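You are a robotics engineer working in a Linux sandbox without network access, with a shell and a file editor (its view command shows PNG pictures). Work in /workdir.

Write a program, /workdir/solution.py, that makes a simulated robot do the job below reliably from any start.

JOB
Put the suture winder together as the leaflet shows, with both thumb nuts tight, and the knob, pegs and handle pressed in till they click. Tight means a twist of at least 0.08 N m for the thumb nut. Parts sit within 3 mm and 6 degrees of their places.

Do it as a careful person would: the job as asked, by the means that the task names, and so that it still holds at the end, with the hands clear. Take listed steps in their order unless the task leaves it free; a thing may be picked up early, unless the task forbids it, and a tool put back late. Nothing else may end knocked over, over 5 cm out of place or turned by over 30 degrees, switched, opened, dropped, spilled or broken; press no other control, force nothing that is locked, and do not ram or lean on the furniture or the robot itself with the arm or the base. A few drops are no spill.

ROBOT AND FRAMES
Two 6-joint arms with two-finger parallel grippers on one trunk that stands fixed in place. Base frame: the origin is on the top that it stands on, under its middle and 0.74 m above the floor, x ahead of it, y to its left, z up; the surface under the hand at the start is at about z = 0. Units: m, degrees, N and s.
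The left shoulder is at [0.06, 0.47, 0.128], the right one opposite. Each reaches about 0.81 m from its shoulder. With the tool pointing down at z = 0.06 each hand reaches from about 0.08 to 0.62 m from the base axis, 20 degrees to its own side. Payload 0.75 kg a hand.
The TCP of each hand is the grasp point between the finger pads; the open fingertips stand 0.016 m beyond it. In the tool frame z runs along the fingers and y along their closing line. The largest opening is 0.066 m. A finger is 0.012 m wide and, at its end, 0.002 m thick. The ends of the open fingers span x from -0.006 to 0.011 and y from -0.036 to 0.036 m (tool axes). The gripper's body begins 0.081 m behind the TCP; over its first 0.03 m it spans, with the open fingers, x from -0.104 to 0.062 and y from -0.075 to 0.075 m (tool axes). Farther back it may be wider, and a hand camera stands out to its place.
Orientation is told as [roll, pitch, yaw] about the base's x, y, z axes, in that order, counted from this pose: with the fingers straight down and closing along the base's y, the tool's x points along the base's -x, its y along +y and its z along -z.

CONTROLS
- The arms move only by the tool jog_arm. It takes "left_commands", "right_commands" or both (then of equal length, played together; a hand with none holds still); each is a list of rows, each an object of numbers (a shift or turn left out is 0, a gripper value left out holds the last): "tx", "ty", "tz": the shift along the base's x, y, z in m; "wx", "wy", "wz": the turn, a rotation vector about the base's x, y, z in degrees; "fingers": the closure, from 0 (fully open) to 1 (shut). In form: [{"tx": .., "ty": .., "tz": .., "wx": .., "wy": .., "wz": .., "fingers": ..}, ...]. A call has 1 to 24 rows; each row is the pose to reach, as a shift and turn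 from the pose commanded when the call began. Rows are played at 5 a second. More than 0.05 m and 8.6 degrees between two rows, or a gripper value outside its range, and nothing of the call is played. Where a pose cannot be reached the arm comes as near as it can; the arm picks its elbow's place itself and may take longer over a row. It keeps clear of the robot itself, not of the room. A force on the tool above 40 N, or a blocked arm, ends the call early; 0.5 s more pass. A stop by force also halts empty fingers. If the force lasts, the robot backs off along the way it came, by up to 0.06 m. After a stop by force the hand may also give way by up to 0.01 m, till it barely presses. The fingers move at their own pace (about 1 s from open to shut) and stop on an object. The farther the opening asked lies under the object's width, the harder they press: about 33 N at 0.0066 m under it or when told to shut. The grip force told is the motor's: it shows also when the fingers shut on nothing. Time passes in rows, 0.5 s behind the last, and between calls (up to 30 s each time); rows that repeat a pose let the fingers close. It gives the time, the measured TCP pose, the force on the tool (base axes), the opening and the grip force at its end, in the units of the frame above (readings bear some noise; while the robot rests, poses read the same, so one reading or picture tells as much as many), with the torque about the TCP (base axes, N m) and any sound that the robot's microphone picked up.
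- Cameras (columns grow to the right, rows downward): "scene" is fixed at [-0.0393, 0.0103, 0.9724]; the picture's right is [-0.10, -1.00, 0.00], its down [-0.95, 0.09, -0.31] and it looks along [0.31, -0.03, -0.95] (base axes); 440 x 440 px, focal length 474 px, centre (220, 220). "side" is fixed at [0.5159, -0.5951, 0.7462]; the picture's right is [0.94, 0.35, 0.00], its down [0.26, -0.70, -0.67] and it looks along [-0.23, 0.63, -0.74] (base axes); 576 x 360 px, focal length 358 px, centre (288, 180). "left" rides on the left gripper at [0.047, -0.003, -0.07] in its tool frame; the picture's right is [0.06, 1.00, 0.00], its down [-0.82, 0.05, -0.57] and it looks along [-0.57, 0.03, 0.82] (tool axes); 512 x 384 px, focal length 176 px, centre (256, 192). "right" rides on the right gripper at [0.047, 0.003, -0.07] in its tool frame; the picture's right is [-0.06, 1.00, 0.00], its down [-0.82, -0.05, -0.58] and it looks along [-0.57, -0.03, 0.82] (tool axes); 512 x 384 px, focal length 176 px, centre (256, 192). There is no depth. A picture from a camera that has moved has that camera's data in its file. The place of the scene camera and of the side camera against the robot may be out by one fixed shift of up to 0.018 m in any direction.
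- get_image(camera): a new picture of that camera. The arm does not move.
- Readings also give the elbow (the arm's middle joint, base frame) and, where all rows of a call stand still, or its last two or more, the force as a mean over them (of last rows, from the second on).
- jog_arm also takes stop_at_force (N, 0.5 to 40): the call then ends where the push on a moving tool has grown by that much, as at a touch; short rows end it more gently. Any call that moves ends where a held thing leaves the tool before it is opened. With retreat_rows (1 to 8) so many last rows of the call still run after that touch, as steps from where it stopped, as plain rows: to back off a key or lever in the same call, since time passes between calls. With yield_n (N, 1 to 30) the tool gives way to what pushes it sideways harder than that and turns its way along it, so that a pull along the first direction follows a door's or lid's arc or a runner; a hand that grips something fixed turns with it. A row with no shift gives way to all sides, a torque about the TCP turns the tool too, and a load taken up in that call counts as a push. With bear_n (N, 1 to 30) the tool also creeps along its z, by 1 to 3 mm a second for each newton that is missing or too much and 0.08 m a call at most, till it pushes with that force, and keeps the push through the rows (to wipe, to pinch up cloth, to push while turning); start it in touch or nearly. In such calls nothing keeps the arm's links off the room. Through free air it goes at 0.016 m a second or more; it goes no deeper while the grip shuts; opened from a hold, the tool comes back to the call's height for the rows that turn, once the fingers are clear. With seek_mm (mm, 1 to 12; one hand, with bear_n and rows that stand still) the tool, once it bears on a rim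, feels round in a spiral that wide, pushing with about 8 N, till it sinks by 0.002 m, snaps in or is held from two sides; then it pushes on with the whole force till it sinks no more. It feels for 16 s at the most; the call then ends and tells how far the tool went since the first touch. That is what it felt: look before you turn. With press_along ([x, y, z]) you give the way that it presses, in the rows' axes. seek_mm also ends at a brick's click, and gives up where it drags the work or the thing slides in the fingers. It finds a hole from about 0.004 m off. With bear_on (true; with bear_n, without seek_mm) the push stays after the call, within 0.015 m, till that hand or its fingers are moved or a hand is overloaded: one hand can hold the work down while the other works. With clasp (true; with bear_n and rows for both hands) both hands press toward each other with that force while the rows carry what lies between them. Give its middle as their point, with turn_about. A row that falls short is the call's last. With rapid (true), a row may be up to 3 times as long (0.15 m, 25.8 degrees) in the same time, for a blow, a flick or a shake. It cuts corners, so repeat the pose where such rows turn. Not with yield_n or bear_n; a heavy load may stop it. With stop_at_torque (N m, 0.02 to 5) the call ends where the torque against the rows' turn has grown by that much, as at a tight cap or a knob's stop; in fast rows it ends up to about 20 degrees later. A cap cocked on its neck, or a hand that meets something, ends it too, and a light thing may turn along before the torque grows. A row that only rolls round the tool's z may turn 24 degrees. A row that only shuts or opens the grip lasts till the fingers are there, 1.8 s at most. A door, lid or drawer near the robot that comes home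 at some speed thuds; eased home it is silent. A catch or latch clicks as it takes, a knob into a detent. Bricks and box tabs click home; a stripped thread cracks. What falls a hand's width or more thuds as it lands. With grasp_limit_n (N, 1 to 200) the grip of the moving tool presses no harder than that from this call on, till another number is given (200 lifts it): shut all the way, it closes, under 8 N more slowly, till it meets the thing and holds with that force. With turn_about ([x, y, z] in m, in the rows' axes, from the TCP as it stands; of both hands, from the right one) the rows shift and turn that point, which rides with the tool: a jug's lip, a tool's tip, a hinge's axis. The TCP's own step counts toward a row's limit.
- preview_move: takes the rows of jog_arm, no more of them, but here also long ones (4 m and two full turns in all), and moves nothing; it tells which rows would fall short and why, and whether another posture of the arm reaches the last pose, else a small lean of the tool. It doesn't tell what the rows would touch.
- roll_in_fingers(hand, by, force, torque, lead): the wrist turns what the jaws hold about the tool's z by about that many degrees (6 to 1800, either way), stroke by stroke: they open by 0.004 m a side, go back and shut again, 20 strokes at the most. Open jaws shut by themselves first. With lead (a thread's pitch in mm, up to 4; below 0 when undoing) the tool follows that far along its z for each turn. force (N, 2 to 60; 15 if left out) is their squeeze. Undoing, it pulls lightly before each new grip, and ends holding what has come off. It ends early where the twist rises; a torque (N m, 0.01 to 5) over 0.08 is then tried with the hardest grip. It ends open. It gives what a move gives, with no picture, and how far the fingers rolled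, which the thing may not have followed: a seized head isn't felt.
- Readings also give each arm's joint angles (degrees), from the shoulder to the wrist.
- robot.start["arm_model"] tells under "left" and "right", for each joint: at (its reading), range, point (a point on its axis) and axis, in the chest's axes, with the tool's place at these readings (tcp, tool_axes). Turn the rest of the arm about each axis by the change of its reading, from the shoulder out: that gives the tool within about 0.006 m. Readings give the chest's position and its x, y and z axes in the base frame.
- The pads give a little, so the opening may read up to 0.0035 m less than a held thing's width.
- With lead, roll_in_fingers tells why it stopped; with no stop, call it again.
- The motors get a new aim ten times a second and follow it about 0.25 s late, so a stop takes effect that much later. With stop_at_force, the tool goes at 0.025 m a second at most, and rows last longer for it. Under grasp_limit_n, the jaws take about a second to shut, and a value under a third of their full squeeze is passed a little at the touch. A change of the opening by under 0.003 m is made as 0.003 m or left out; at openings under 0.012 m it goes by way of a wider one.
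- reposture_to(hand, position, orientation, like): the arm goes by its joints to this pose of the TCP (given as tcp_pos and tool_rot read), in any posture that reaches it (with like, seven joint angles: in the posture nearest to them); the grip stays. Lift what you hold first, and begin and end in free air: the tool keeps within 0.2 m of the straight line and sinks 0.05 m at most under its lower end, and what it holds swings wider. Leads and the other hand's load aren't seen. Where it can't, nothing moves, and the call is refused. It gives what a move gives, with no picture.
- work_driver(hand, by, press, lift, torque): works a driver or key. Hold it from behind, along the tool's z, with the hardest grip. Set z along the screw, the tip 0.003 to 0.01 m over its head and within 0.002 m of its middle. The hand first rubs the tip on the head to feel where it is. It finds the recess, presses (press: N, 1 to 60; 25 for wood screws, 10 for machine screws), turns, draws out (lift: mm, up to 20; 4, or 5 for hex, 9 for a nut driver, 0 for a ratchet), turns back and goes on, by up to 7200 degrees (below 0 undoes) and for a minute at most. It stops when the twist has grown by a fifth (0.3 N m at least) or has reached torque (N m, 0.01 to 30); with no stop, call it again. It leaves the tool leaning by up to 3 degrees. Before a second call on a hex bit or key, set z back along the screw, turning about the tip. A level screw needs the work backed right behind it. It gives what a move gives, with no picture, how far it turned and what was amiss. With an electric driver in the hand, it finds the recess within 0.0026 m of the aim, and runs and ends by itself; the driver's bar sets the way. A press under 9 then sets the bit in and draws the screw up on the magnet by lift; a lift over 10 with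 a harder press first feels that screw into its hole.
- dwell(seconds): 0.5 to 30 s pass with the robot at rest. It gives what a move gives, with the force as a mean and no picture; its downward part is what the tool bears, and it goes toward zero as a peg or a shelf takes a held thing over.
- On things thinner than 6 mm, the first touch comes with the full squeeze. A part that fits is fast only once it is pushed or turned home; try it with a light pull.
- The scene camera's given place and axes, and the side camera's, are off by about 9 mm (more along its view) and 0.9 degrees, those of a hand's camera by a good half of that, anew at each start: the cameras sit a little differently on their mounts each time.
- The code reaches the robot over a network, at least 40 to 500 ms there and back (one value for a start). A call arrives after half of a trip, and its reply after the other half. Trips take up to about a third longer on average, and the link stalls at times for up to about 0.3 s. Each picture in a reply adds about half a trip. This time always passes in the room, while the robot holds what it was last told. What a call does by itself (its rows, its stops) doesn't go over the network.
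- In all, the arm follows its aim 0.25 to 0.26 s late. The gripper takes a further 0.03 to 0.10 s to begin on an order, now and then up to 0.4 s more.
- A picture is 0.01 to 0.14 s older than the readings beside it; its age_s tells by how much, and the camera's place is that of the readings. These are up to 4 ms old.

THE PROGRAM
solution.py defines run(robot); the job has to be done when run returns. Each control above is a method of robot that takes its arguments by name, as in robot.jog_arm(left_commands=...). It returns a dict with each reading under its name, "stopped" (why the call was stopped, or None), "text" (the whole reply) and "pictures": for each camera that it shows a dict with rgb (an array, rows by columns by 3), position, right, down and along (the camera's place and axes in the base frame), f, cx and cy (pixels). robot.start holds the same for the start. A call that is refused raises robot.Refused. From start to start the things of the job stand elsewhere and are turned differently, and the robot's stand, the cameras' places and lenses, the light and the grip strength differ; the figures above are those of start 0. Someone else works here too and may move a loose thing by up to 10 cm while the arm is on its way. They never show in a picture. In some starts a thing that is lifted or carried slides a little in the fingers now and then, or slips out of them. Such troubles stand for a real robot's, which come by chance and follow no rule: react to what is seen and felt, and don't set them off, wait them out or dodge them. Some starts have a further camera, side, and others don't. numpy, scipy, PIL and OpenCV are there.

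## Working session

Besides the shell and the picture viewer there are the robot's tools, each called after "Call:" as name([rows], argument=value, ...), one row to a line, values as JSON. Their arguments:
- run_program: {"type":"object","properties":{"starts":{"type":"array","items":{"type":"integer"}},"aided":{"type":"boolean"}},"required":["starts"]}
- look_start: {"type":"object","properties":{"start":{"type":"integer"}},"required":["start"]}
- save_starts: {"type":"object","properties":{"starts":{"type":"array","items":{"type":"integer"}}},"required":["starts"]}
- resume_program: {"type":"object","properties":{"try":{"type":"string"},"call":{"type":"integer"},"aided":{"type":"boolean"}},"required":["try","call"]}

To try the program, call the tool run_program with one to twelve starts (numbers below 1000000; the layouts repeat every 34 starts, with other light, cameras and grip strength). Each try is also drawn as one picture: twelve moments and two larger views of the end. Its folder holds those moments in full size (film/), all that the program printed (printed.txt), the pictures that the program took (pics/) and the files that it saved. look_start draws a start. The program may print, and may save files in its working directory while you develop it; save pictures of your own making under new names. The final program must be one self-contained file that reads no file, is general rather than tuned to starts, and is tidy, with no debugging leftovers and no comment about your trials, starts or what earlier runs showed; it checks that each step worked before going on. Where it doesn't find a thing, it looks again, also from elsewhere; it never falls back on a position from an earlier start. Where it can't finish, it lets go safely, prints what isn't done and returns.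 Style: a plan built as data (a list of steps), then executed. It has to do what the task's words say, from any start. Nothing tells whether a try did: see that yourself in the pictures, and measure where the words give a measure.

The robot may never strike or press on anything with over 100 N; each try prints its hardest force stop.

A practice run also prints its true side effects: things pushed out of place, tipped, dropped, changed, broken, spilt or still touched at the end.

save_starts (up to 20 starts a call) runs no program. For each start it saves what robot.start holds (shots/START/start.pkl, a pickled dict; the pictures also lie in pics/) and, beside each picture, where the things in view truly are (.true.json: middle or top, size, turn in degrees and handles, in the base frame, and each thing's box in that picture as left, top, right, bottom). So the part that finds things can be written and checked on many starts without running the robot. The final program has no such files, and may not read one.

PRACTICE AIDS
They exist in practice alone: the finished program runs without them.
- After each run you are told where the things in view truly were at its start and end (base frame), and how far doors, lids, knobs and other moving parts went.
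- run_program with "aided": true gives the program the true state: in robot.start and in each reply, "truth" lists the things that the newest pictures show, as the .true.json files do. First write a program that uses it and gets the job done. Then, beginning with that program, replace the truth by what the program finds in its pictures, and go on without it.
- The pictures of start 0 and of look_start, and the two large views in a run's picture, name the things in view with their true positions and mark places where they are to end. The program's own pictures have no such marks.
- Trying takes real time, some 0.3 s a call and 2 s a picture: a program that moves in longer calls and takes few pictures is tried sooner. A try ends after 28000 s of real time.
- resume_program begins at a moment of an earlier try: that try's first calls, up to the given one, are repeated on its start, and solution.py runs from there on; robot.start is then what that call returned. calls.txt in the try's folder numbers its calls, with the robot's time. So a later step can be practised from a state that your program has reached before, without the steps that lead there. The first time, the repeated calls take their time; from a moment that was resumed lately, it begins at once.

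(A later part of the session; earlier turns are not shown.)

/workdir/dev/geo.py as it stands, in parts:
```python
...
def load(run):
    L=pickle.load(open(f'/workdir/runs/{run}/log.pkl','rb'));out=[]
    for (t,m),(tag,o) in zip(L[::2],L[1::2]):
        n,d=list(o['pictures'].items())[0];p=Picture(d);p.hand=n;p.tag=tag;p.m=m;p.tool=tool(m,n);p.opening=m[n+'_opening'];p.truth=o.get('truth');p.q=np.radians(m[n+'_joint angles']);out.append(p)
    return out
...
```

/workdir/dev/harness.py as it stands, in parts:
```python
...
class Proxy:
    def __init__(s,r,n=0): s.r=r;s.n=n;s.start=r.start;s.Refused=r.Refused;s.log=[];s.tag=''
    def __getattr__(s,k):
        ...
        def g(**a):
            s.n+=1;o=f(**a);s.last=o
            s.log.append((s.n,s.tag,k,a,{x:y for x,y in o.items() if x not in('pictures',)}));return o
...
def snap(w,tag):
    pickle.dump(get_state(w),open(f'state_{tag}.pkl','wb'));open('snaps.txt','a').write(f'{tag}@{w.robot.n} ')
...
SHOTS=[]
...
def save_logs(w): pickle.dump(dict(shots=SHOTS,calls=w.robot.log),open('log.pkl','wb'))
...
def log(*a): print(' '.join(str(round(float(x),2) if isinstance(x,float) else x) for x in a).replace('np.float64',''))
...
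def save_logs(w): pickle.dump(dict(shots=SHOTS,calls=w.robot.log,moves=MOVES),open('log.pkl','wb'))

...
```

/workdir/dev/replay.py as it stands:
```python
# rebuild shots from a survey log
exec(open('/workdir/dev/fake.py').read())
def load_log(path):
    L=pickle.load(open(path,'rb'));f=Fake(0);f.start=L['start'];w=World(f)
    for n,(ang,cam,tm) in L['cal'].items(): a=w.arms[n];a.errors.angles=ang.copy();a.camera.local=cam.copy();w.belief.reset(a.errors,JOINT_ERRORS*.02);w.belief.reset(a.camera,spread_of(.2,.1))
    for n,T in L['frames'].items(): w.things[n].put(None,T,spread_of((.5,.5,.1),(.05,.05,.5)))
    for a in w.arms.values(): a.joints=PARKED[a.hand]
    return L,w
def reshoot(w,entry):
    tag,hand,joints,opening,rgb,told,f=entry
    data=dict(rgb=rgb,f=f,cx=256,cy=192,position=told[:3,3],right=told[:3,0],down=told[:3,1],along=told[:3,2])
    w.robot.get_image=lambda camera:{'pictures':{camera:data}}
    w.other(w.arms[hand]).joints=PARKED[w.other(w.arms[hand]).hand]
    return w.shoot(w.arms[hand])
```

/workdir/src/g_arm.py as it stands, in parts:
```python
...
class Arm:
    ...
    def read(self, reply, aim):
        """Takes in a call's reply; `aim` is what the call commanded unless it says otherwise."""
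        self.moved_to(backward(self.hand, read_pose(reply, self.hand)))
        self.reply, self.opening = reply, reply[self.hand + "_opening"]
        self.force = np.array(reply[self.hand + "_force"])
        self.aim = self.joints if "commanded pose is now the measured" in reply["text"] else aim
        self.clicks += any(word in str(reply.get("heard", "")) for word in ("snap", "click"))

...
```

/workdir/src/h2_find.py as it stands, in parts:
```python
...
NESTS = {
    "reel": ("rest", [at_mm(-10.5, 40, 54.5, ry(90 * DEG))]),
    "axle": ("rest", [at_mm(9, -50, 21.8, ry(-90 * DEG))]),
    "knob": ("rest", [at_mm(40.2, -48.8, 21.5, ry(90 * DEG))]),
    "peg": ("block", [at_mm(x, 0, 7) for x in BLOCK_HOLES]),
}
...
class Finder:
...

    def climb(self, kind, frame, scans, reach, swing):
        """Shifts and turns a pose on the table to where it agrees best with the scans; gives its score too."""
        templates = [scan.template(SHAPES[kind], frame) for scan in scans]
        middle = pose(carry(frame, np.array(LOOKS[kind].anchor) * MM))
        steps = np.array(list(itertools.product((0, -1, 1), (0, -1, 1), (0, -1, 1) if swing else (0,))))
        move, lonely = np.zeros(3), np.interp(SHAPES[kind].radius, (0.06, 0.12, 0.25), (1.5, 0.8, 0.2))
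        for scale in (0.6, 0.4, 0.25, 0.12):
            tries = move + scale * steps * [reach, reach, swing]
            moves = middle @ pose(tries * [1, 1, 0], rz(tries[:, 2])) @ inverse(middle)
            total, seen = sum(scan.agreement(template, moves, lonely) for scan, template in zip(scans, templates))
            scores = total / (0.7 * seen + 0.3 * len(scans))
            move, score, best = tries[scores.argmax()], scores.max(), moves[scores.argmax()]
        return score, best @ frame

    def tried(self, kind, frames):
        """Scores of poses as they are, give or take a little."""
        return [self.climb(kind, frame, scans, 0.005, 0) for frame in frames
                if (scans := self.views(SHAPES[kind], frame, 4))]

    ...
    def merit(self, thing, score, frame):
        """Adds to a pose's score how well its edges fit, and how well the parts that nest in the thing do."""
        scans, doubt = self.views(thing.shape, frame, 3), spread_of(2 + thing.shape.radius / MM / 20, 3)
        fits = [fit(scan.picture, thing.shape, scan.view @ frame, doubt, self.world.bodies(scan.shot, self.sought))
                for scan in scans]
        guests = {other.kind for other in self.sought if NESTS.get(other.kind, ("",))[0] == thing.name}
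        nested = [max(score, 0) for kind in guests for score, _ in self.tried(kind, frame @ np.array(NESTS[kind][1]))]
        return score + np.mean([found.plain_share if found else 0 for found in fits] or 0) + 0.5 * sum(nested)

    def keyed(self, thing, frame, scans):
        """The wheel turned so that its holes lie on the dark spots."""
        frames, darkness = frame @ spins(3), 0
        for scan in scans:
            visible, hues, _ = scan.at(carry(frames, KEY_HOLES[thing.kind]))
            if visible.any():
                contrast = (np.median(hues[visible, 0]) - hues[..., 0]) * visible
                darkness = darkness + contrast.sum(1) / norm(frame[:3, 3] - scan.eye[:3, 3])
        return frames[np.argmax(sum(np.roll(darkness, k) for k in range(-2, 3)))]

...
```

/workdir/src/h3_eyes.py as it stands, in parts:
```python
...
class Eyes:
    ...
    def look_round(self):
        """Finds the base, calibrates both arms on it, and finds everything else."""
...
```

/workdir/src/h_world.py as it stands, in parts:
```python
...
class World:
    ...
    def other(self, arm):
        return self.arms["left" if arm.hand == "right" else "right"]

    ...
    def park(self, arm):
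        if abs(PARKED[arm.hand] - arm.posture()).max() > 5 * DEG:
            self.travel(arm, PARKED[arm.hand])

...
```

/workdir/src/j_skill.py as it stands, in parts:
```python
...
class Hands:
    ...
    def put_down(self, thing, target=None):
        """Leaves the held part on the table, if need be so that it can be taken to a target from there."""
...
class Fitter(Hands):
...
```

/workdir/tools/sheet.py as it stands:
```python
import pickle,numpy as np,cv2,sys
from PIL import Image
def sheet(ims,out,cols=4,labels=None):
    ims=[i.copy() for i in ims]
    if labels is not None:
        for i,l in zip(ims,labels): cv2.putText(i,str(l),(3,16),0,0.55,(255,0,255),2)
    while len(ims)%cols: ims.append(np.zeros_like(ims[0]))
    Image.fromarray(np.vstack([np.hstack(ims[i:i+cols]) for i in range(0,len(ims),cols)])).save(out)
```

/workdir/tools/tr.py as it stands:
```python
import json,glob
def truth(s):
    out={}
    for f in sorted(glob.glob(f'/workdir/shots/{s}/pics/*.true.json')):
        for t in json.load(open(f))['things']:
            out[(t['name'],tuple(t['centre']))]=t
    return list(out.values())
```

```bash
cd /workdir && cat > src/k_plan.py <<'EOF'


# ---------------------------------------------------------------- the plan

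# The leaflet's steps in order: what is done, to which part, and how.
PLAN = (
    ("mount", "reel", {}),
    ("mount", "axle", {}),
    ("mount", "knob", {"clicks": True, "backed": "axle"}),
    ("mount", "roller", {}),
    ("mount", "winding wheel", {}),
    ("mount", "crank wheel", {}),
    ("mount", "first nut", {}),
    ("tighten", "first nut", {}),
    ("mount", "second nut", {}),
    ("tighten", "second nut", {}),
    ("mount", "handle", {"clicks": True}),
    ("mount", "first peg", {"clicks": True}),
    ("mount", "second peg", {"clicks": True}),
)


def let_go(fitter):
    """Sets down whatever is still held and takes both hands clear."""
    for arm in fitter.arms:
        try:
            if arm.held:
                fitter.put_down(arm.held)
            fitter.world.park(arm)
        except Trouble as trouble:
            print(f"The {arm.hand} hand isn't clear: {trouble}.")


def run(robot):
    fitter, to_do = Fitter(World(robot)), list(PLAN)
    try:
        fitter.eyes.look_round()
        while to_do:
            action, name, options = to_do[0]
            getattr(fitter, action)(name, **options)
            print(f"Done: {action} the {name}.")
            to_do.pop(0)
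    except Trouble as trouble:
        print(f"Giving up: {trouble}.")
        print("Not done: " + ", ".join(f"{action} the {name}" for action, name, _ in to_do) + ".")
    let_go(fitter)
EOF
cat > solution.py <<'EOF'
exec(open('/workdir/dev/lib.py').read()); exec(open('/workdir/dev/harness.py').read())
exec(open('/workdir/dev/main.py').read())
EOF
cat > dev/main.py <<'EOF'
import traceback
_run=run
_World=World
LAST={}
def run(robot):
    r=Proxy(robot);t0=time.time()
    class W(_World):
        def __init__(s,rb): super().__init__(rb);LAST['w']=s
    globals()['World']=W
    for m in('mount','tighten'):
        def wrap_(f):
            def g(self,name,**k):
                r.tag=name;log('==',f.__name__,name,'call',r.n,'shot',len(SHOTS),'t %.0f'%r.last['time'],'real %.0f'%(time.time()-t0));snap(self.world,f.__name__[0]+'_'+name.replace(' ','_'))
                f(self,name,**k)
            return g
        setattr(Fitter,m,wrap_(getattr(Fitter,m)))
    try: _run(r)
    except Exception: print(traceback.format_exc()[-1500:])
    finally:
        save_logs(LAST['w']);print('calls',r.n,'shots',len(SHOTS),'real %.0f cpu %.0f'%(time.time()-t0,time.process_time()))
EOF
sed -i 's/F\.scores[^)]*)/0)/' tmp/f1.py; cat tmp/f1.py; cat dev/fake.py
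```

```text
exec(open('/workdir/dev/lib.py').read());exec(open('/workdir/dev/harness.py').read());exec(open('/workdir/dev/replay.py').read())
ORDER=['base','leaflet','rest','block','winding wheel','crank wheel','reel','axle','knob','roller','first nut','second nut','handle','first peg','second peg']
def err(w,n,TF):
    t=w.things[n];best=None
    for m,T in TF.items():
        if THINGS[m]!=t.kind: continue
        d=norm(carry(T,t.shape.middle)-t.middle())/MM
        a=angle_between(T[:3,2],t.frame()[:3,2])/DEG
        if t.kind in('base','leaflet','rest','crank wheel'): a=abs(wrap(heading(T[:3,0])-heading(t.frame()[:3,0])))/DEG
        if t.kind in('block','winding wheel'): a=abs(wrap(2*(heading(T[:3,0])-heading(t.frame()[:3,0]))))/DEG/2
        if t.kind=='reel': a=min(a,180-a)
        if best is None or d<best[0]: best=(d,a)
    return '%.1f/%.0f'%best if best else '?'
for s in map(int,sys.argv[1:]):
    L=pickle.load(open(f'runs/011_start{s}/log.pkl','rb'));f=Fake(0);f.start=L['start'];w=World(f);TF=true_frames(truth(s))
    for a in w.arms.values(): a.joints=PARKED[a.hand]
    shots=[reshoot(w,e) for e in L['log'] if e[0]=='survey']
    for sh in shots: w.measure_fingers(sh)
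    t0=time.time();B=w.things['base'];F=Finder(w,shots,[B]);ok=F.find(B);print(s,'base',ok,0),'%.1fs'%(time.time()-t0))
    F.calibrate();print(err(w,'base',TF),[(a.errors.angles-L['cal'][n][0])/DEG for n,a in w.arms.items()],'%.1fs'%(time.time()-t0))
    F=Finder(w,shots,[w.things['leaflet']]);F.find(w.things['leaflet']);print(err(w,'leaflet',TF))
    shots+=[reshoot(w,e) for e in L['log'] if e[0]=='base'];Finder(w,shots,[B]).calibrate();print(err(w,'base',TF))
    rest=[w.things[n] for n in ORDER[1:]];F=Finder(w,shots,rest)
    for t in rest:
        t0=time.time();ok=F.find(t);print('     ',err(w,t.name,TF) if ok else 'MISSING','%.1fs'%(time.time()-t0))
# kinematic stand-in robot for catching plain bugs offline
class Fake:
    class Refused(Exception): pass
    def __init__(s,k):
        s.start=pickle.load(open(f'/workdir/shots/{k}/start.pkl','rb'));s.T={n:rd(s.start,n) for n in SIDES};s.op={n:.066 for n in SIDES};s.C={n:inverse(s.T[n])@Picture(s.start['pictures'][n]).told for n in SIDES};s.calls=0
    def rep(s):
        o={'stopped':None,'text':''};s.calls+=1
        for n,T in s.T.items(): o.update({n+'_tcp_pos':T[:3,3],n+'_tool_rot':Rotation.from_matrix(T[:3,:3]@TOOL_DOWN).as_euler('xyz',degrees=True),n+'_opening':s.op[n],n+'_force':[0,0,0]})
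        return o
    def reposture_to(s,hand,position,orientation): s.T[hand]=pose(position,Rotation.from_euler('xyz',orientation,degrees=True).as_matrix()@TOOL_DOWN);return s.rep()
    def jog_arm(s,**k):
        for n in SIDES:
            if n+'_commands' in k:
                R=k[n+'_commands'];D=np.array([[0]*6]+[[r.get(x,0) for x in ROW_KEYS] for r in R]);d=np.diff(D,axis=0)
                assert len(R)<=24 and np.linalg.norm(d[:,:3],axis=1).max()<=.05 and np.linalg.norm(d[:,3:],axis=1).max()<=8.6,d
                s.T[n]=nudged(s.T[n],D[-1]*np.repeat([1,DEG],3));s.op[n]=.066*(1-R[-1].get('fingers',1-s.op[n]/.066))
        return s.rep()
    def get_image(s,camera):
        E=s.T[camera]@s.C[camera];return {'pictures':{camera:{**s.start['pictures'][camera],'position':E[:3,3],'right':E[:3,0],'down':E[:3,1],'along':E[:3,2]}}}
```

```bash
cd /workdir && sed -i "s/print(s,'base',ok,0),'%.1fs'/print(s,'base',ok,'%.1fs'/" tmp/f1.py && python3 tmp/f1.py 2 12 2>&1 | cut -c1-170 | tail -90
```

```text
find base 10 [(1.48,[300,-2,40]),(1.46,[300,-1,40]),(1.36,[327,1,40])]
  twins [1.42, 0.88]
2 base True 3.5s
calibrate [('l', 0.71), ('r', 0.89), ('r', 0.86), ('r', 0.9), ('l', 0.75), ('l', 0.8)]
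7.3/1 [array([-0.69,  1.03, -2.03,  2.06,  1.39, -0.44]), array([-0.15,  1.08, -1.43,  0.22,  0.37, -0.16])] 4.4s
find leaflet 10 [(1.52,[540,106,132]),(0.75,[571,15,132]),(0.72,[491,115,132])]
3.3/1
calibrate [('l', 0.88), ('r', 0.87), ('r', 0.91), ('l', 0.85), ('r', 0.91), ('r', 0.77), ('r', 0.89), ('r', 0.9), ('l', 0.87), ('l', 0.81), ('l', 0.72), ('l', 0.61), ('r'
4.9/0
find leaflet 18 [(1.91,[537,103,133])]
      4.3/1 0.4s
find rest 18 [(1.68,[296,251,17]),(1.63,[301,252,17]),(1.62,[298,249,17])]
  twins [1.67, 1.55, 1.59, 1.59]
      5.8/1 2.7s
find block 18 [(1.79,[411,-263,9]),(1.72,[410,-263,9]),(1.7,[410,-262,9])]
      3.1/1 1.1s
find winding wheel 18 [(1.59,[377,-423,14]),(0.19,[734,-512,14]),(0.16,[733,-419,14])]
      2.3/0 0.6s
find crank wheel 18 [(1.59,[69,-119,14]),(0.34,[234,190,24])]
      3.9/0 0.5s
find reel 18 [(1.37,[334,254,54])]
      6.7/0 0.2s
find axle 18 [(1.74,[243,273,22])]
      6.3/0 0.1s
find knob 18 [(2.09,[248,201,21])]
      5.5/1 0.1s
find roller 18 [(1.59,[163,319,10]),(1.19,[162,318,12]),(1.13,[163,318,12])]
      7.0/0 0.9s
find first nut 18 [(1.49,[585,-301,6]),(1.39,[132,-252,6]),(1.38,[583,-302,11])]
      4.9/0 0.8s
find second nut 18 [(1.39,[132,-252,6]),(1.37,[131,-250,11]),(1.23,[132,-250,11])]
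      2.7/0 0.8s
find handle 18 [(1.27,[220,-219,8]),(1.23,[221,-220,8]),(1.12,[231,-224,8])]
  twins [1.26, 1.11]
      1.8/0 1.3s
find first peg 18 [(1.1,[410,-260,38]),(1.04,[412,-215,38]),(0.32,[407,-310,38])]
      2.2/0 0.2s
find second peg 18 [(1.07,[412,-215,38]),(0.41,[407,-310,38])]
      2.6/0 0.1s
find base 10 [(1.55,[428,59,40]),(1.5,[423,53,40]),(1.47,[430,55,40])]
  twins [1.55, 1.04]
12 base True 2.8s
calibrate [('l', 0.83), ('l', 0.8), ('r', 0.82), ('r', 0.68), ('l', 0.8), ('r', 0.78), ('l', 0.88), ('l', 0.98), ('r', 0.92)]
1.0/0 [array([-0.17, -0.09,  0.12,  0.29, -0.03, -0.37]), array([ 0.14,  0.23, -0.83,  0.01,  0.73,  0.56])] 3.7s
find leaflet 10 [(1.65,[630,37,132]),(0.81,[703,-51,132]),(0.68,[505,-15,132])]
1.9/1
calibrate [('r', 0.83), ('r', 0.82), ('l', 0.91), ('l', 0.85), ('r', 0.82), ('r', 0.82), ('l', 0.86), ('r', 0.83), ('l', 0.84), ('l', 0.89), ('l', 0.8), ('l', 0.79), ('r'
1.0/0
find leaflet 18 [(1.67,[629,39,133])]
      2.8/1 0.4s
find rest 18 [(1.55,[403,349,17]),(1.54,[407,351,17]),(1.45,[407,351,17])]
  twins [1.54, 1.54, 1.45, 1.5]
      2.4/90 2.2s
find block 18 [(1.74,[329,-188,9]),(0.72,[326,-227,9]),(0.69,[325,-157,9])]
      1.9/0 1.1s
find winding wheel 18 [(1.64,[456,-179,14]),(0.62,[-83,-359,14]),(0.34,[658,-606,14])]
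      1.8/1 0.5s
find crank wheel 18 [(1.66,[498,-338,14]),(0.46,[367,319,24])]
      1.4/2 0.4s
find reel 18 [(1.33,[445,343,54]),(0.61,[444,344,54]),(0.59,[447,347,54])]
      2.1/0 1.2s
find axle 18 [(1.16,[359,384,19]),(1.13,[365,434,19]),(0.95,[386,421,19])]
      3.7/9 1.2s
find knob 18 [(1.81,[347,310,22]),(1.55,[347,311,22]),(1.45,[347,311,22])]
      1.9/1 1.3s
find roller 18 [(1.61,[193,94,10]),(1.13,[193,95,12]),(1.07,[193,94,12])]
      1.2/0 0.9s
find first nut 18 [(1.5,[216,-156,6]),(1.26,[109,-159,6]),(1.15,[217,-156,11])]
      2.6/0 0.9s
find second nut 18 [(1.26,[109,-159,6]),(1.16,[112,-159,11]),(1.12,[110,-159,11])]
      2.0/0 0.9s
find handle 18 [(1.5,[273,3,8]),(1.18,[269,-6,8]),(1.18,[270,-5,8])]
  twins [1.46, 1.19]
      1.8/179 1.2s
find first peg 18 [(1.4,[327,-143,38]),(0.97,[329,-188,38]),(0.36,[324,-231,38])]
      2.2/0 0.1s
find second peg 18 [(1.01,[329,-188,38]),(0.36,[325,-230,38])]
      1.7/0 0.1s
```

```bash
cd /workdir && cat dev/show.py dev/replay.py && python3 - <<'EOF'
exec(open('/workdir/dev/lib.py').read())
for s in (2,12,5,26):
    print(s,[(t['centre'],t['yaw'],t.get('size')) for t in truth(s) if 'handle' in t['name']])
EOF
python3 - <<'EOF'
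import re
p='/workdir/src/h2_find.py';s=open(p).read()
old=s[s.index('        guests = {other.kind'):s.index('    def keyed')]
new='''        guests = {other.kind for other in self.sought if NESTS.get(other.kind, ("",))[0] == thing.name}
        nested = [score for kind in guests for score, _ in self.tried(kind, frame @ np.array(NESTS[kind][1]), 0)]
        return score + np.mean([found.plain_share if found else 0 for found in fits] or 0) + 0.3 * sum(nested)

'''
s=s.replace(old,new)
s=s.replace('''    def climb(self, kind, frame, scans, reach, swing):''','''    def climb(self, kind, frame, scans, reach, swing, lonely=1.0):''')
s=s.replace('''np.zeros(3), np.interp(SHAPES[kind].radius''','''np.zeros(3), lonely * np.interp(SHAPES[kind].radius''')
s=s.replace('''    def tried(self, kind, frames):''','''    def tried(self, kind, frames, lonely=1.0):''').replace("scans, 0.005, 0) for frame","scans, 0.005, 0, lonely) for frame")
open(p,'w').write(s)
EOF
python3 tmp/f1.py 12 5 26 2>&1 | cut -c1-170 | grep -A2 -E "rest|handle|base"
```

```text
# usage: show.py run 'tag:thing:half:index,...' -> tmp/a.png
exec(open('/workdir/dev/lib.py').read());exec(open('/workdir/dev/harness.py').read())
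L=pickle.load(open(f'/workdir/runs/{sys.argv[1]}/log.pkl','rb'));ims=[];lab=[];S=L['shots']
if len(sys.argv)<3: print([(i,e[0],e[1][0]) for i,e in enumerate(S)]);sys.exit()
for spec in sys.argv[2].split(','):
    i,name,half,*raw=spec.split(':');half=int(half);w,sh=old_shot(S[int(i)]);t=w.things[name];r=w.measure(sh,t,0)
    c=sh.picture.project(carry(inverse(sh.frame()),t.middle())).astype(int).clip(half,[512-half,384-half]) if half<192 else np.array([256,192]);z=int(np.ceil(180/half))
    B=w.bodies(sh);im=draw(sh.picture,B,z,(c[0]-half,c[1]-half,c[0]+half,c[1]+half),[(SHAPES['table'],None)] if raw==['r'] else B if raw==['a'] else [(t.shape,inverse(sh.frame())@t.frame())])
    ims.append(cv2.resize(im,(360,360),interpolation=cv2.INTER_AREA));lab.append(f'{i} {name} '+(f'{r.share:.2f} {r.points}' if r else 'none'))
sheet(ims,'/workdir/tmp/a.png',min(4,len(ims)),lab)
# rebuild shots from a survey log
exec(open('/workdir/dev/fake.py').read())
def load_log(path):
    L=pickle.load(open(path,'rb'));f=Fake(0);f.start=L['start'];w=World(f)
    for n,(ang,cam,tm) in L['cal'].items(): a=w.arms[n];a.errors.angles=ang.copy();a.camera.local=cam.copy();w.belief.reset(a.errors,JOINT_ERRORS*.02);w.belief.reset(a.camera,spread_of(.2,.1))
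    for n,T in L['frames'].items(): w.things[n].put(None,T,spread_of((.5,.5,.1),(.05,.05,.5)))
    for a in w.arms.values(): a.joints=PARKED[a.hand]
    return L,w
def reshoot(w,entry):
    tag,hand,joints,opening,rgb,told,f=entry
    data=dict(rgb=rgb,f=f,cx=256,cy=192,position=told[:3,3],right=told[:3,0],down=told[:3,1],along=told[:3,2])
    w.robot.get_image=lambda camera:{'pictures':{camera:data}}
    w.other(w.arms[hand]).joints=PARKED[w.other(w.arms[hand]).hand]
    return w.shoot(w.arms[hand])
2 [([0.218, -0.219, 0.008], -113.0, [0.016, 0.016, 0.044])]
12 [([0.273, 0.002, 0.008], -26.0, [0.016, 0.016, 0.044])]
5 [([0.268, -0.295, 0.008], -64.0, [0.016, 0.016, 0.044])]
26 [([0.174, -0.035, 0.008], -53.0, [0.016, 0.016, 0.044])]
find base 10 [(1.55,[428,59,40]),(1.5,[423,53,40]),(1.47,[430,55,40])]
  twins [1.55, 1.04]
12 base True 3.0s
calibrate [('l', 0.83), ('l', 0.8), ('r', 0.82), ('r', 0.68), ('l', 0.8), ('r', 0.78), ('l', 0.88), ('l', 0.98), ('r', 0.92)]
1.0/0 [array([-0.17, -0.09,  0.12,  0.29, -0.03, -0.37]), array([ 0.14,  0.23, -0.83,  0.01,  0.73,  0.56])] 4.1s
--
find rest 18 [(2.3,[407,351,17]),(1.85,[403,349,17]),(1.68,[407,351,17])]
  twins [2.29, 1.72, 1.64, 1.84]
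      2.3/0 2.5s
--
find handle 18 [(1.5,[273,3,8]),(1.18,[269,-6,8]),(1.18,[270,-5,8])]
  twins [1.46, 1.19]
      1.8/179 1.4s
--
find base 10 [(1.67,[244,-19,40]),(1.15,[243,-19,40]),(1.0,[240,-21,40])]
  twins [1.68, 1.13]
5 base True 3.1s
calibrate [('r', 0.84), ('r', 0.73), ('r', 0.78), ('l', 0.81), ('l', 0.69), ('l', 0.88), ('r', 0.97), ('l', 0.78)]
4.0/0 [array([-0.69,  0.57, -0.83,  0.27,  0.19,  0.04]), array([ 0.34,  0.21, -0.49, -0.11,  0.7 ,  0.61])] 4.0s
--
find rest 18 [(2.43,[250,256,17]),(1.92,[250,256,17]),(1.89,[250,254,17])]
  twins [2.43, 1.85, 1.89, 1.87]
      0.8/0 2.2s
--
find handle 18 [(1.38,[266,-295,8]),(1.23,[257,-300,8]),(0.73,[252,-121,22])]
  twins [1.36, 1.21]
      3.5/179 1.3s
--
find base 10 [(1.32,[403,-51,40]),(1.29,[421,-57,40]),(0.89,[406,-62,40])]
  twins [1.41, 0.84]
26 base True 2.8s
calibrate [('l', 0.9), ('r', 0.71), ('r', 0.74), ('l', 0.64), ('l', 0.95), ('r', None), ('r', 0.72), ('r', 0.85), ('l', 0.9), ('l', 0.94)]
3.5/0 [array([ 0.11,  1.04, -1.58, -0.19,  0.71, -0.2 ]), array([ 0.49,  3.41, -5.32, -0.33,  2.84,  0.74])] 3.9s
--
find rest 18 [(2.32,[392,320,17]),(1.86,[393,320,17]),(1.69,[391,318,17])]
  twins [2.32, 1.7, 1.7, 1.87]
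      4.7/0 2.2s
--
find handle 18 [(1.4,[177,-32,8]),(1.11,[187,-28,8]),(0.99,[185,-25,8])]
  twins [1.4, 1.07]
      3.1/4 1.3s
```

Call:
run_program(starts=[3], aided=true)

```text
start 3: the program ran to its end; ended at 103 s after 53 calls; force stops 0; side effects: none; picture: runs/020_start3/film.png
truly, at the start (base frame, m): winder base middle [0.345, 0.009, 0.04], turned -85.0 degrees; yellow line reel middle [0.428, 0.32, 0.055], turned -55.0 degrees; reel axle middle [0.339, 0.351, 0.022], turned -175.0 degrees; guide roller middle [0.198, -0.123, 0.01], turned 66.0 degrees; winding wheel middle [0.453, -0.228, 0.014], turned -114.0 degrees; crank wheel middle [0.497, -0.383, 0.014], turned -15.0 degrees; axle knob middle [0.336, 0.277, 0.022], turned 176.0 degrees; thumb nut middle [0.118, -0.277, 0.006], turned -16.0 degrees; thumb nut middle [0.342, -0.224, 0.006], turned 110.0 degrees; winding peg middle [0.217, -0.191, 0.038], turned -63.0 degrees; winding peg middle [0.237, -0.231, 0.038], turned -63.0 degrees; crank handle middle [0.386, -0.359, 0.008], turned -80.0 degrees; peg block middle [0.237, -0.231, 0.009], turned -63.0 degrees; leaflet middle [0.633, -0.008, 0.133], turned -89.0 degrees; spool rest middle [0.388, 0.322, 0.017], turned -94.0 degrees
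truly, at the end (base frame, m): winder base middle [0.345, 0.009, 0.04], turned -85.0 degrees; yellow line reel middle [0.428, 0.32, 0.055], turned -55.0 degrees; reel axle middle [0.339, 0.351, 0.022], turned -175.0 degrees; guide roller middle [0.198, -0.123, 0.01], turned 66.0 degrees; winding wheel middle [0.453, -0.228, 0.014], turned -114.0 degrees; crank wheel middle [0.497, -0.383, 0.014], turned -15.0 degrees; axle knob middle [0.336, 0.277, 0.022], turned 176.0 degrees; thumb nut middle [0.118, -0.277, 0.006], turned -16.0 degrees; thumb nut middle [0.342, -0.224, 0.006], turned 110.0 degrees; winding peg middle [0.217, -0.191, 0.038], turned -63.0 degrees; winding peg middle [0.237, -0.231, 0.038], turned -63.0 degrees; crank handle middle [0.386, -0.359, 0.008], turned -80.0 degrees; peg block middle [0.237, -0.231, 0.009], turned -63.0 degrees; spool rest middle [0.388, 0.322, 0.017], turned -94.0 degrees; leaflet middle [0.633, -0.008, 0.133], turned -89.0 degrees
find base 10 [(1.65,[328,-4,40]),(1.62,[328,-2,40]),(1.55,[328,-1,40])]
  twins [1.7, 1.15]
calibrate [('r', 0.9), ('l', 0.71), ('r', 0.85), ('r', 0.92), ('l', 0.88), ('l', 0.84), ('l', 0.85), ('r', 0.9), ('l', 0.89), ('r', 0.8)]
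find leaflet 10 [(1.61,[636,-9,132]),(0.65,[471,-100,132]),(0.63,[517,-106,132])]
calibrate [('l', 0.81), ('r', 0.88), ('r', 0.88), ('l', 0.85), ('l', 0.82), ('l', 0.93), ('r', 0.92), ('l', 0.69), ('l', 0.83), ('r', 0.83), ('r', 0.9), ('r', 0.86), ('l', 0.89), ('r', 0.91), ('l', 0.85), ('r', 0.93), ('l', 0.89), ('r', 0.8)]
find leaflet 18 [(1.85,[636,-11,133])]
find rest 18 [(2.4,[392,324,17]),(1.94,[392,325,17]),(1.84,[390,324,17])]
  twins [2.4, 1.81, 1.84, 1.94]
find block 18 [(2.27,[240,-233,9]),(0.71,[-259,-408,9]),(0.64,[-255,-422,9])]
find reel 18 [(1.55,[432,321,55])]
find axle 18 [(1.7,[341,352,22])]
find knob 18 [(2.05,[337,277,22])]
find roller 18 [(1.74,[200,-125,10]),(1.2,[200,-124,12]),(1.06,[200,-124,12])]
find winding wheel 18 [(1.53,[458,-230,14]),(0.37,[-78,-361,14]),(0.18,[-80,180,14])]
find crank wheel 18 [(1.65,[498,-383,14]),(0.3,[321,259,48]),(0.12,[-234,-462,14])]
find first nut 18 [(1.44,[344,-225,6]),(1.38,[121,-278,6]),(1.31,[344,-222,11])]
find second nut 18 [(1.38,[121,-278,6]),(1.24,[122,-277,11]),(1.16,[120,-276,11])]
find handle 18 [(1.38,[388,-358,8]),(1.12,[158,-507,8]),(1.04,[160,-497,8])]
  twins [1.37, 1.17]
find first peg 18 [(1.1,[240,-233,38]),(1.09,[219,-193,38]),(0.32,[261,-269,38])]
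find second peg 18 [(1.09,[219,-193,38]),(0.32,[261,-269,38])]
Traceback (most recent call last):
  File "<string>", line 17, in run
  File "/workdir/src/k_plan.py", line 40, in run
    getattr(fitter, action)(name, **options)
    ~~~~~~~~~~~~~~~~~~~~~~~^^^^^^^^^^^^^^^^^
  File "<string>", line 13, in g
KeyError: 'time'

calls 53 shots 18 real 52 cpu 19
```

```bash
cd /workdir && python3 - <<'EOF'
p='dev/harness.py';s=open(p).read()
s=s.replace("s.n+=1;o=f(**a);s.last=o","s.n+=1;o=f(**a);s.last=o;s.time=o.get('time',s.time)").replace("s.log=[];s.tag=''","s.log=[];s.tag='';s.time=0")
s+='''
import builtins
def to_file():
    F=open('dev.txt','w',buffering=1)
    def pr(*a,**k):
        t=' '.join(map(str,a));F.write(t+'\\n')
        if t.startswith(('Mishap','Giving','Not done','Traceback','calls','Skipping','The ')): builtins.print(t)
    globals()['print']=pr
'''
open(p,'w').write(s)
p='dev/main.py';s=open(p).read()
s=s.replace("r.last['time']","r.time").replace("r=Proxy(robot);t0","to_file();r=Proxy(robot);t0")
open(p,'w').write(s)
EOF
```

```text
(no output)
```

Call:
run_program(starts=[3], aided=true)

```text
start 3: the program ran to its end; ended at 492 s after 307 calls; force stops 1, the hardest at 40 N; side effects: none; picture: runs/021_start3/film.png
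truly, at the start (base frame, m): winder base middle [0.345, 0.009, 0.04], turned -85.0 degrees; yellow line reel middle [0.428, 0.32, 0.055], turned -55.0 degrees; reel axle middle [0.339, 0.351, 0.022], turned -175.0 degrees; guide roller middle [0.198, -0.123, 0.01], turned 66.0 degrees; winding wheel middle [0.453, -0.228, 0.014], turned -114.0 degrees; crank wheel middle [0.497, -0.383, 0.014], turned -15.0 degrees; axle knob middle [0.336, 0.277, 0.022], turned 176.0 degrees; thumb nut middle [0.118, -0.277, 0.006], turned -16.0 degrees; thumb nut middle [0.342, -0.224, 0.006], turned 110.0 degrees; winding peg middle [0.217, -0.191, 0.038], turned -63.0 degrees; winding peg middle [0.237, -0.231, 0.038], turned -63.0 degrees; crank handle middle [0.386, -0.359, 0.008], turned -80.0 degrees; peg block middle [0.237, -0.231, 0.009], turned -63.0 degrees; leaflet middle [0.633, -0.008, 0.133], turned -89.0 degrees; spool rest middle [0.388, 0.322, 0.017], turned -94.0 degrees
truly, at the end (base frame, m): winder base middle [0.345, 0.009, 0.04], turned -85.0 degrees; yellow line reel middle [0.361, 0.098, 0.061], turned -175.0 degrees; reel axle middle [0.362, 0.1, 0.066], turned -175.0 degrees; guide roller middle [0.279, 0.092, 0.062], turned 177.0 degrees; winding wheel middle [0.14, -0.089, 0.014], turned 59.0 degrees; crank wheel middle [0.497, -0.383, 0.014], turned -15.0 degrees; axle knob middle [0.365, 0.071, 0.066], turned -175.0 degrees; thumb nut middle [0.118, -0.277, 0.006], turned -16.0 degrees; thumb nut middle [0.342, -0.224, 0.006], turned 110.0 degrees; winding peg middle [0.217, -0.191, 0.038], turned -63.0 degrees; winding peg middle [0.237, -0.231, 0.038], turned -63.0 degrees; crank handle middle [0.386, -0.359, 0.008], turned -80.0 degrees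; spool rest middle [0.387, 0.323, 0.017], turned -94.0 degrees; peg block middle [0.237, -0.231, 0.009], turned -63.0 degrees
Mishap with the winding wheel: the fingers didn't shut squarely on the winding wheel.
Mishap with the winding wheel: the fingers didn't shut squarely on the winding wheel.
Mishap with the winding wheel: the fingers didn't shut squarely on the winding wheel.
Mishap with the winding wheel: the fingers didn't shut squarely on the winding wheel.
Mishap with the winding wheel: the fingers didn't shut squarely on the winding wheel.
Mishap with the winding wheel: the fingers didn't shut squarely on the winding wheel.
Mishap with the winding wheel: the winding wheel sticks.
Giving up: the winding wheel won't go into its place.
Not done: mount the winding wheel, mount the crank wheel, mount the first nut, tighten the first nut, mount the second nut, tighten the second nut, mount the handle, mount the first peg, mount the second peg.
calls 307 shots 78 real 278 cpu 37
```

```bash
cd /workdir && sed -n '20,$p' runs/021_start3/dev.txt | cut -c1-220
```

```text
find first peg 18 [(1.07,[221,-191,38]),(1.06,[242,-232,38]),(0.31,[261,-269,38])]
find second peg 18 [(1.06,[242,-232,38]),(0.31,[261,-269,38])]
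== mount reel call 53 shot 18 t 103 real 58
find reel 1 [(1.77,[430,322,54]),(1.76,[430,322,54])]
   seated? [ -3.99 231.8 ] 8.82
   plan 0.23 left 
   reach 0.9 ['base', 'rest']
   reach 0.84 ['base', 'rest']
   closed 20.3 32.4
   in hand 0.67 [ 0.74 -0.39  0.02  0.8   0.54  0.14] ['base', 'rest']
   in hand 0.65 [ 0.61 -0.57 -0.27  1.15 -0.88  0.17] ['base', 'rest']
   in hand 0.59 [ 0.63 -0.6  -0.47  1.13 -0.79  0.36] ['base', 'rest']
   feed short 62.2 off 2.2 F [ 11. -13.   3.] op 20.3 
   feed short 56.7 off 1.4 F [ 10. -13.   3.] op 20.3 
   feed short 48.6 off 0.4 F [0. 0. 3.] op 20.3 
   feed short 41.7 off 0.7 F [ 6. -6. -3.] op 20.3 
   feed short 36.6 off 0.5 F [ 11. -12.   2.] op 20.3 
   feed short 28.7 off 0.6 F [ 0. -1.  3.] op 20.3 
   feed short 20.8 off 1.0 F [ 10. -12.   1.] op 20.3 
   feed short 11.9 off 1.5 F [-5.  6. -1.] op 20.3 
   feed short 4.3 off 0.5 F [ 1. -2.  3.] op 20.3 
   feed short 0.6 off 1.1 F [  9. -12.   2.] op 20.3 
   seated? [-0.22  1.62] 0.44
   seated? [-0.22  1.62] 0.44
Done: mount the reel.
== mount axle call 84 shot 25 t 160 real 86
find axle 1 [(1.94,[341,352,22]),(1.88,[341,353,22])]
   seated? [253.74  44.41] 8.75
   plan 1.38 left 
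   reach 0.89 ['rest']
   reach 0.89 ['rest']
   closed 22.5 33.4
   in hand 0.65 [-1.09  0.09 -0.32  0.02 -0.22 -0.01] ['rest']
   in hand 0.6 [-0.3   0.14 -1.7   0.06  0.49  0.23] ['base', 'rest']
   in hand 0.65 [-0.42  0.12 -1.54  0.11  0.27  0.14] ['base', 'rest']
   feed short 51.4 off 1.0 F [-7.  5.  0.] op 22.5 
   feed short 47.0 off 1.2 F [-7.  7. -0.] op 22.3 
   feed short 42.5 off 0.8 F [-8.  7.  0.] op 22.3 
   feed short 38.0 off 1.6 F [-8.  6. -3.] op 22.3 
   feed short 34.0 off 1.8 F [-8.  6. -1.] op 22.3 
   feed short 29.6 off 1.5 F [-8.  6. -1.] op 22.3 
   feed short 24.5 off 1.4 F [-8.  6. -1.] op 22.3 
   feed short 20.3 off 1.6 F [-8.  7. -1.] op 22.3 
   feed short 16.1 off 1.4 F [-8.  8. -2.] op 22.3 
   feed short 11.9 off 1.1 F [-8.  8. -1.] op 22.3 
   feed short 8.1 off 1.3 F [-7.  8. -2.] op 22.3 
   feed short 3.8 off 1.1 F [-7.  7. -2.] op 22.3 
   feed short 0.4 off 1.3 F [-9.  9. -1.] op 22.3 
   seated? [-0.35  1.35] 1.3
   seated? [-0.35  1.35] 1.3
Done: mount the axle.
== mount knob call 115 shot 32 t 195 real 106
find knob 1 [(2.01,[339,278,21]),(1.99,[338,278,22])]
   bracing 5.47 left
   plan 4.54 left detour
   reach 0.88 ['base', 'rest', 'block']
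   reach 0.79 ['base', 'rest']
   closed 22.6 33.0
   in hand 0.79 [-1.1   0.11 -1.52 -0.03 -0.4   0.12] ['base', 'rest', 'block']
   put down 1.48
   in hand 0.76 [-1.17  0.07 -1.46 -0.02 -0.51  0.06] ['base']
find knob 1 [(2.11,[161,6,12])]
  twins [1.84, 1.65]
   plan 1.3 right 
   reach 0.83 []
   reach 0.88 []
   closed 22.5 32.8
   in hand 0.79 [-1.3  -0.04  0.19 -0.07  0.75  0.13] ['base']
   reach 0.94 ['base', 'rest']
   reach 0.82 ['base', 'rest']
   closed 22.3 32.9
   in hand 0.74 [ 0.43 -0.15  0.42  0.03  0.77 -0.17] ['base']
   in hand 0.75 [ 0.92 -0.17  0.07  0.06  2.66 -0.44] ['base']
   feed short 13.0 off 2.2 F [ -7. -13.  -1.] op 22.5 
   feed short 10.5 off 1.4 F [ -9. -17.  -1.] op 22.5 
   feed short 10.1 off 1.3 F [-11. -19.   4.] op 22.5 
   >> time: 270.8 | the right tool went since the first touch: [-0.0008, 0.0114, -0.0001] | stopped in row 2 (right hand): the force on the tool passed its limit at 40 N (the readings are from after the stop); the comman
   seek short -1.2 off 2.0 F [3. 5. 5.] op 22.5 stopped in row 2 (right hand): the force on the tool passed its limit at 40 N (the readings are from after the stop); the commanded pose is now the measured one
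   press 4  short -1.1 off 2.1 F [3. 0. 6.] op 22.5 
   press 8  short -1.1 off 2.0 F [ 2. -7.  3.] op 22.5 
   press 12  short -1.0 off 2.0 F [ -0. -17.   2.] op 22.5 
   press 16 snap short -1.4 off 1.9 F [  2. -16.   7.] op 22.6 
   seated? [-0.25  1.31] 2.89
Done: mount the knob.
== mount roller call 173 shot 46 t 284 real 164
find roller 1 [(2.08,[200,-124,10])]
   seated? [-51.97 230.7 ] 0.13
   plan 0.92 left 
   reach 0.88 ['base', 'block']
   reach 0.64 ['block']
   closed 22.6 33.1
   in hand 0.54 [-0.36  0.14 -3.05 -0.44  0.48  0.19] ['base', 'block']
   in hand 0.77 [ 0.43  0.05 -3.7  -0.35  1.35  0.16] ['base', 'rest']
   in hand 0.77 [ 0.42  0.04 -3.72 -0.26  1.36  0.13] ['base', 'rest']
   feed short 27.1 off 1.4 F [-4.  7. 23.] op 22.5 
   >> time: 334.6 | the left tool went since the first touch: [-0.0028, -0.0017, -0.0258] | stopped in row 2 (left hand): it sank and bears again, or is held from two sides; the commanded pose is now the measured one
   seek short 1.3 off 1.9 F [-2.  5. -3.] op 22.5 stopped in row 2 (left hand): it sank and bears again, or is held from two sides; the commanded pose is now the measured one
   seated? [2.71 1.86] 1.5
   seated? [2.71 1.86] 1.5
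Done: mount the roller.
== mount winding wheel call 202 shot 53 t 338 real 195
find winding wheel 1 [(2.29,[457,-227,14])]
   seated? [-18.46 248.52] 29.2
   plan 0.23 right 
   reach 0.99 ['base', 'rest', 'block']
   reach 0.98 ['base', 'rest']
   closed 0.0 25.7
Mishap with the winding wheel: the fingers didn't shut squarely on the winding wheel.
find winding wheel 1 [(2.28,[456,-228,14]),(0.36,[318,-20,54]),(0.33,[318,-20,36])]
   seated? [-18.16 248.01] 29.11
   plan 0.23 right 
   reach 1.0 ['base', 'rest', 'block']
   reach 1.0 ['base', 'rest']
   closed 0.0 25.5
Mishap with the winding wheel: the fingers didn't shut squarely on the winding wheel.
find winding wheel 1 [(2.29,[456,-228,14]),(0.39,[313,-23,54]),(0.32,[321,-17,36])]
   seated? [-18.25 247.88] 28.93
   plan 0.23 right 
   reach 0.99 ['base', 'rest', 'block']
   reach 0.99 ['base', 'rest']
   closed 0.0 25.8
Mishap with the winding wheel: the fingers didn't shut squarely on the winding wheel.
find winding wheel 1 [(2.29,[456,-228,14]),(0.35,[319,-18,54]),(0.35,[311,-19,36])]
   seated? [-18.33 247.96] 29.16
   plan 0.23 right 
   reach 1.0 ['base', 'rest', 'block']
   reach 0.99 ['base', 'rest']
   closed 0.0 26.3
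Mishap with the winding wheel: the fingers didn't shut squarely on the winding wheel.
find winding wheel 1 [(2.29,[453,-228,13]),(0.36,[313,-20,54]),(0.31,[317,-20,36])]
   seated? [-18.28 247.18] 27.97
   plan 0.23 right 
   reach 0.99 ['base', 'rest', 'block']
   reach 1.0 ['base', 'rest']
   closed 0.0 25.7
Mishap with the winding wheel: the fingers didn't shut squarely on the winding wheel.
find winding wheel 1 [(2.25,[456,-226,13]),(0.35,[313,-22,36]),(0.3,[316,-23,54])]
   seated? [-18.5  248.36] 28.26
   plan 0.23 right 
   reach 1.0 ['base', 'rest', 'block']
   reach 0.99 ['base', 'rest']
   closed 0.0 25.8
Mishap with the winding wheel: the fingers didn't shut squarely on the winding wheel.
find winding wheel 1 [(2.19,[454,-228,13]),(0.37,[313,-25,36]),(0.32,[319,-25,54])]
   seated? [-18.49 248.11] 20.3
   plan 0.23 right 
   reach 1.0 []
   reach 0.98 []
   closed 25.0 33.1
   in hand 0.9 [-2.69 -0.14  1.37  0.24 -2.6  -0.33] []
   in hand 0.95 [-2.7  -0.11  1.19  0.17 -2.77 -0.35] ['base', 'block']
   in hand 0.94 [-2.69 -0.11  1.17  0.17 -2.78 -0.34] ['base', 'block']
   feed short 40.5 off 8.1 F [ 4. 10. 16.] op 25.0 
   >> time: 473.0 | the right tool went since the first touch: [-0.0017, -0.0019, -0.0121] | stopped in row 2 (right hand): it sank and bears again, or is held from two sides; the commanded pose is now the measured one
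   seek short 28.6 off 8.3 F [-2. -4.  0.] op 24.9 stopped in row 2 (right hand): it sank and bears again, or is held from two sides; the commanded pose is now the measured one
   feed short 28.5 off 8.5 F [ 2.  3. 19.] op 24.9 
Mishap with the winding wheel: the winding wheel sticks.
Giving up: the winding wheel won't go into its place.
Not done: mount the winding wheel, mount the crank wheel, mount the first nut, tighten the first nut, mount the second nut, tighten the second nut, mount the handle, mount the first peg, mount the second peg.
   put down 0.08
   in hand 0.78 [-11.37  -0.19  -2.5    1.26 -24.94  -3.97] []
calls 307 shots 78 real 278 cpu 37
```

```bash
cd /workdir && cat > dev/calls.py <<'EOF'
# usage: calls.py run first last [hand]
exec(open('/workdir/dev/lib.py').read())
L=pickle.load(open(f'/workdir/runs/{sys.argv[1]}/log.pkl','rb'));a,b=int(sys.argv[2]),int(sys.argv[3])
for n,tag,k,args,o in L['calls']:
    if a<=n<=b:
        hs=[h for h in SIDES if h+'_commands' in args or args.get('hand')==h]
        if k=='get_image': print(n,'image',args['camera']);continue
        for h in hs:
            R=args.get(h+'_commands',[{}]);r=R[-1]
            print(n,k[:4],h[0],len(R),(np.array([r.get(x,0) for x in ROW_KEYS])/[MM,MM,MM,1,1,1]).round(1),r.get('fingers','') and round(r['fingers'],2),'->',(np.array(o[h+'_tcp_pos'])/MM).round(1),np.round(o[h+'_tool_rot'],0),'F',np.round(o[h+'_force'],0),'op%.1f'%(o[h+'_opening']/MM),'t%.0f'%o['time'],o.get('heard',''),(o['stopped'] or '')[:70])
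EOF
python3 dev/calls.py 021_start3 202 218; python3 dev/show.py 021_start3 '54:winding wheel:150:a,55:winding wheel:150:a,74:winding wheel:150:a,76:winding wheel:150:a'
```

```text
202 image left
203 jog_ l 14 [ 26.7 352.8 203.6  -4.8  14.9 -30.5]  -> [299.1 433.2 335.8] [-4.  2. -2.] F [ 7. -2.  4.] op31.5 t342  
204 jog_ r 10 [ 173.3  180.  -226.9   15.     3.9   -1.2] 0.0 -> [ 468.8 -256.   120.2] [17.  7. -3.] F [4. 0. 5.] op65.5 t344  
205 image right
206 jog_ r 13 [-16.   24.5 -21.3  -5.8 -16.2  85. ] 0.39 -> [ 448.9 -233.1   96.6] [ 5. -1. 82.] F [-10.  -6.  -3.] op39.4 t348  
207 jog_ r 4 [-1.8  6.2 -5.  -2.  -2.4 20.3] 0.39 -> [ 448.5 -226.6   91.5] [  3.   1. 102.] F [-8. -5.  0.] op39.4 t349  
208 image right
209 jog_ r 5 [  2.9   0.6 -24.2   0.9  -0.5  -0.5]  -> [ 451.9 -222.6   70.9] [  2.   0. 102.] F [3. 2. 4.] op39.4 t351  
210 image right
211 jog_ r 5 [  0.2  -0.9 -17.2   0.1   0.3  -0.2]  -> [ 451.9 -224.4   53. ] [  2.  -0. 102.] F [4. 2. 3.] op39.4 t352  
212 jog_ r 3 [-0.2 -1.2 -2.1 -0.1  0.2 -0.1]  -> [ 451.6 -226.    51.5] [  2.  -0. 102.] F [2. 1. 4.] op39.4 t354  
213 jog_ r 3 [-0.2 -1.1 -1.6 -0.   0.2 -0.1]  -> [ 452.1 -226.4   50.5] [  2.   0. 102.] F [2. 2. 4.] op39.4 t355  
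214 jog_ r 2 [0. 0. 0. 0. 0. 0.] 1.0 -> [ 451.  -226.5   48.4] [  2.  -0. 102.] F [3. 2. 4.] op0.0 t356  
215 jog_ r 2 [0. 0. 0. 0. 0. 0.] 0.86 -> [ 450.8 -226.7   48.2] [  2.  -0. 102.] F [ 0. -0.  3.] op10.0 t357  
216 jog_ r 9 [ 3.9  6.9 70.9  0.5 -0.6  0.9]  -> [ 453.8 -223.2   98.6] [  4.   0. 102.] F [-1. -2. -6.] op10.0 t360  
217 jog_ r 5 [-11.9  28.3   3.7 -14.5  -6.4  13.9] 0.0 -> [ 443.3 -194.8  119.5] [  1.  15. 116.] F [-11. -11.  -4.] op66.0 t361  
218 image rightTraceback (most recent call last):
  File "/workdir/dev/show.py", line 8, in <module>
    B=w.bodies(sh);im=draw(sh.picture,B,z,(c[0]-half,c[1]-half,c[0]+half,c[1]+half),[(SHAPES['table'],None)] if raw==['r'] else B if raw==['a'] else [(t.shape,inverse(sh.frame())@t.frame())])
                      ~~~~^^^^^^^^^^^^^^^^^^^^^^^^^^^^^^^^^^^^^^^^^^^^^^^^^^^^^^^^^^^^^^^^^^^^^^^^^^^^^^^^^^^^^^^^^^^^^^^^^^^^^^^^^^^^^^^^^^^^^^^^^^^^^^^^^^^^^^^^^^^^^^^^^^^^^^^^^^^^^^^^^^^^^
  File "<string>", line 13, in draw
  File "/workdir/src/c_vision.py", line 66, in __init__
    self.key = shape.sample(inverse(frame)[:3, 3], spacing / picture.f)
               ^^^^^^^^^^^^
AttributeError: 'Balls' object has no attribute 'sample'
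```

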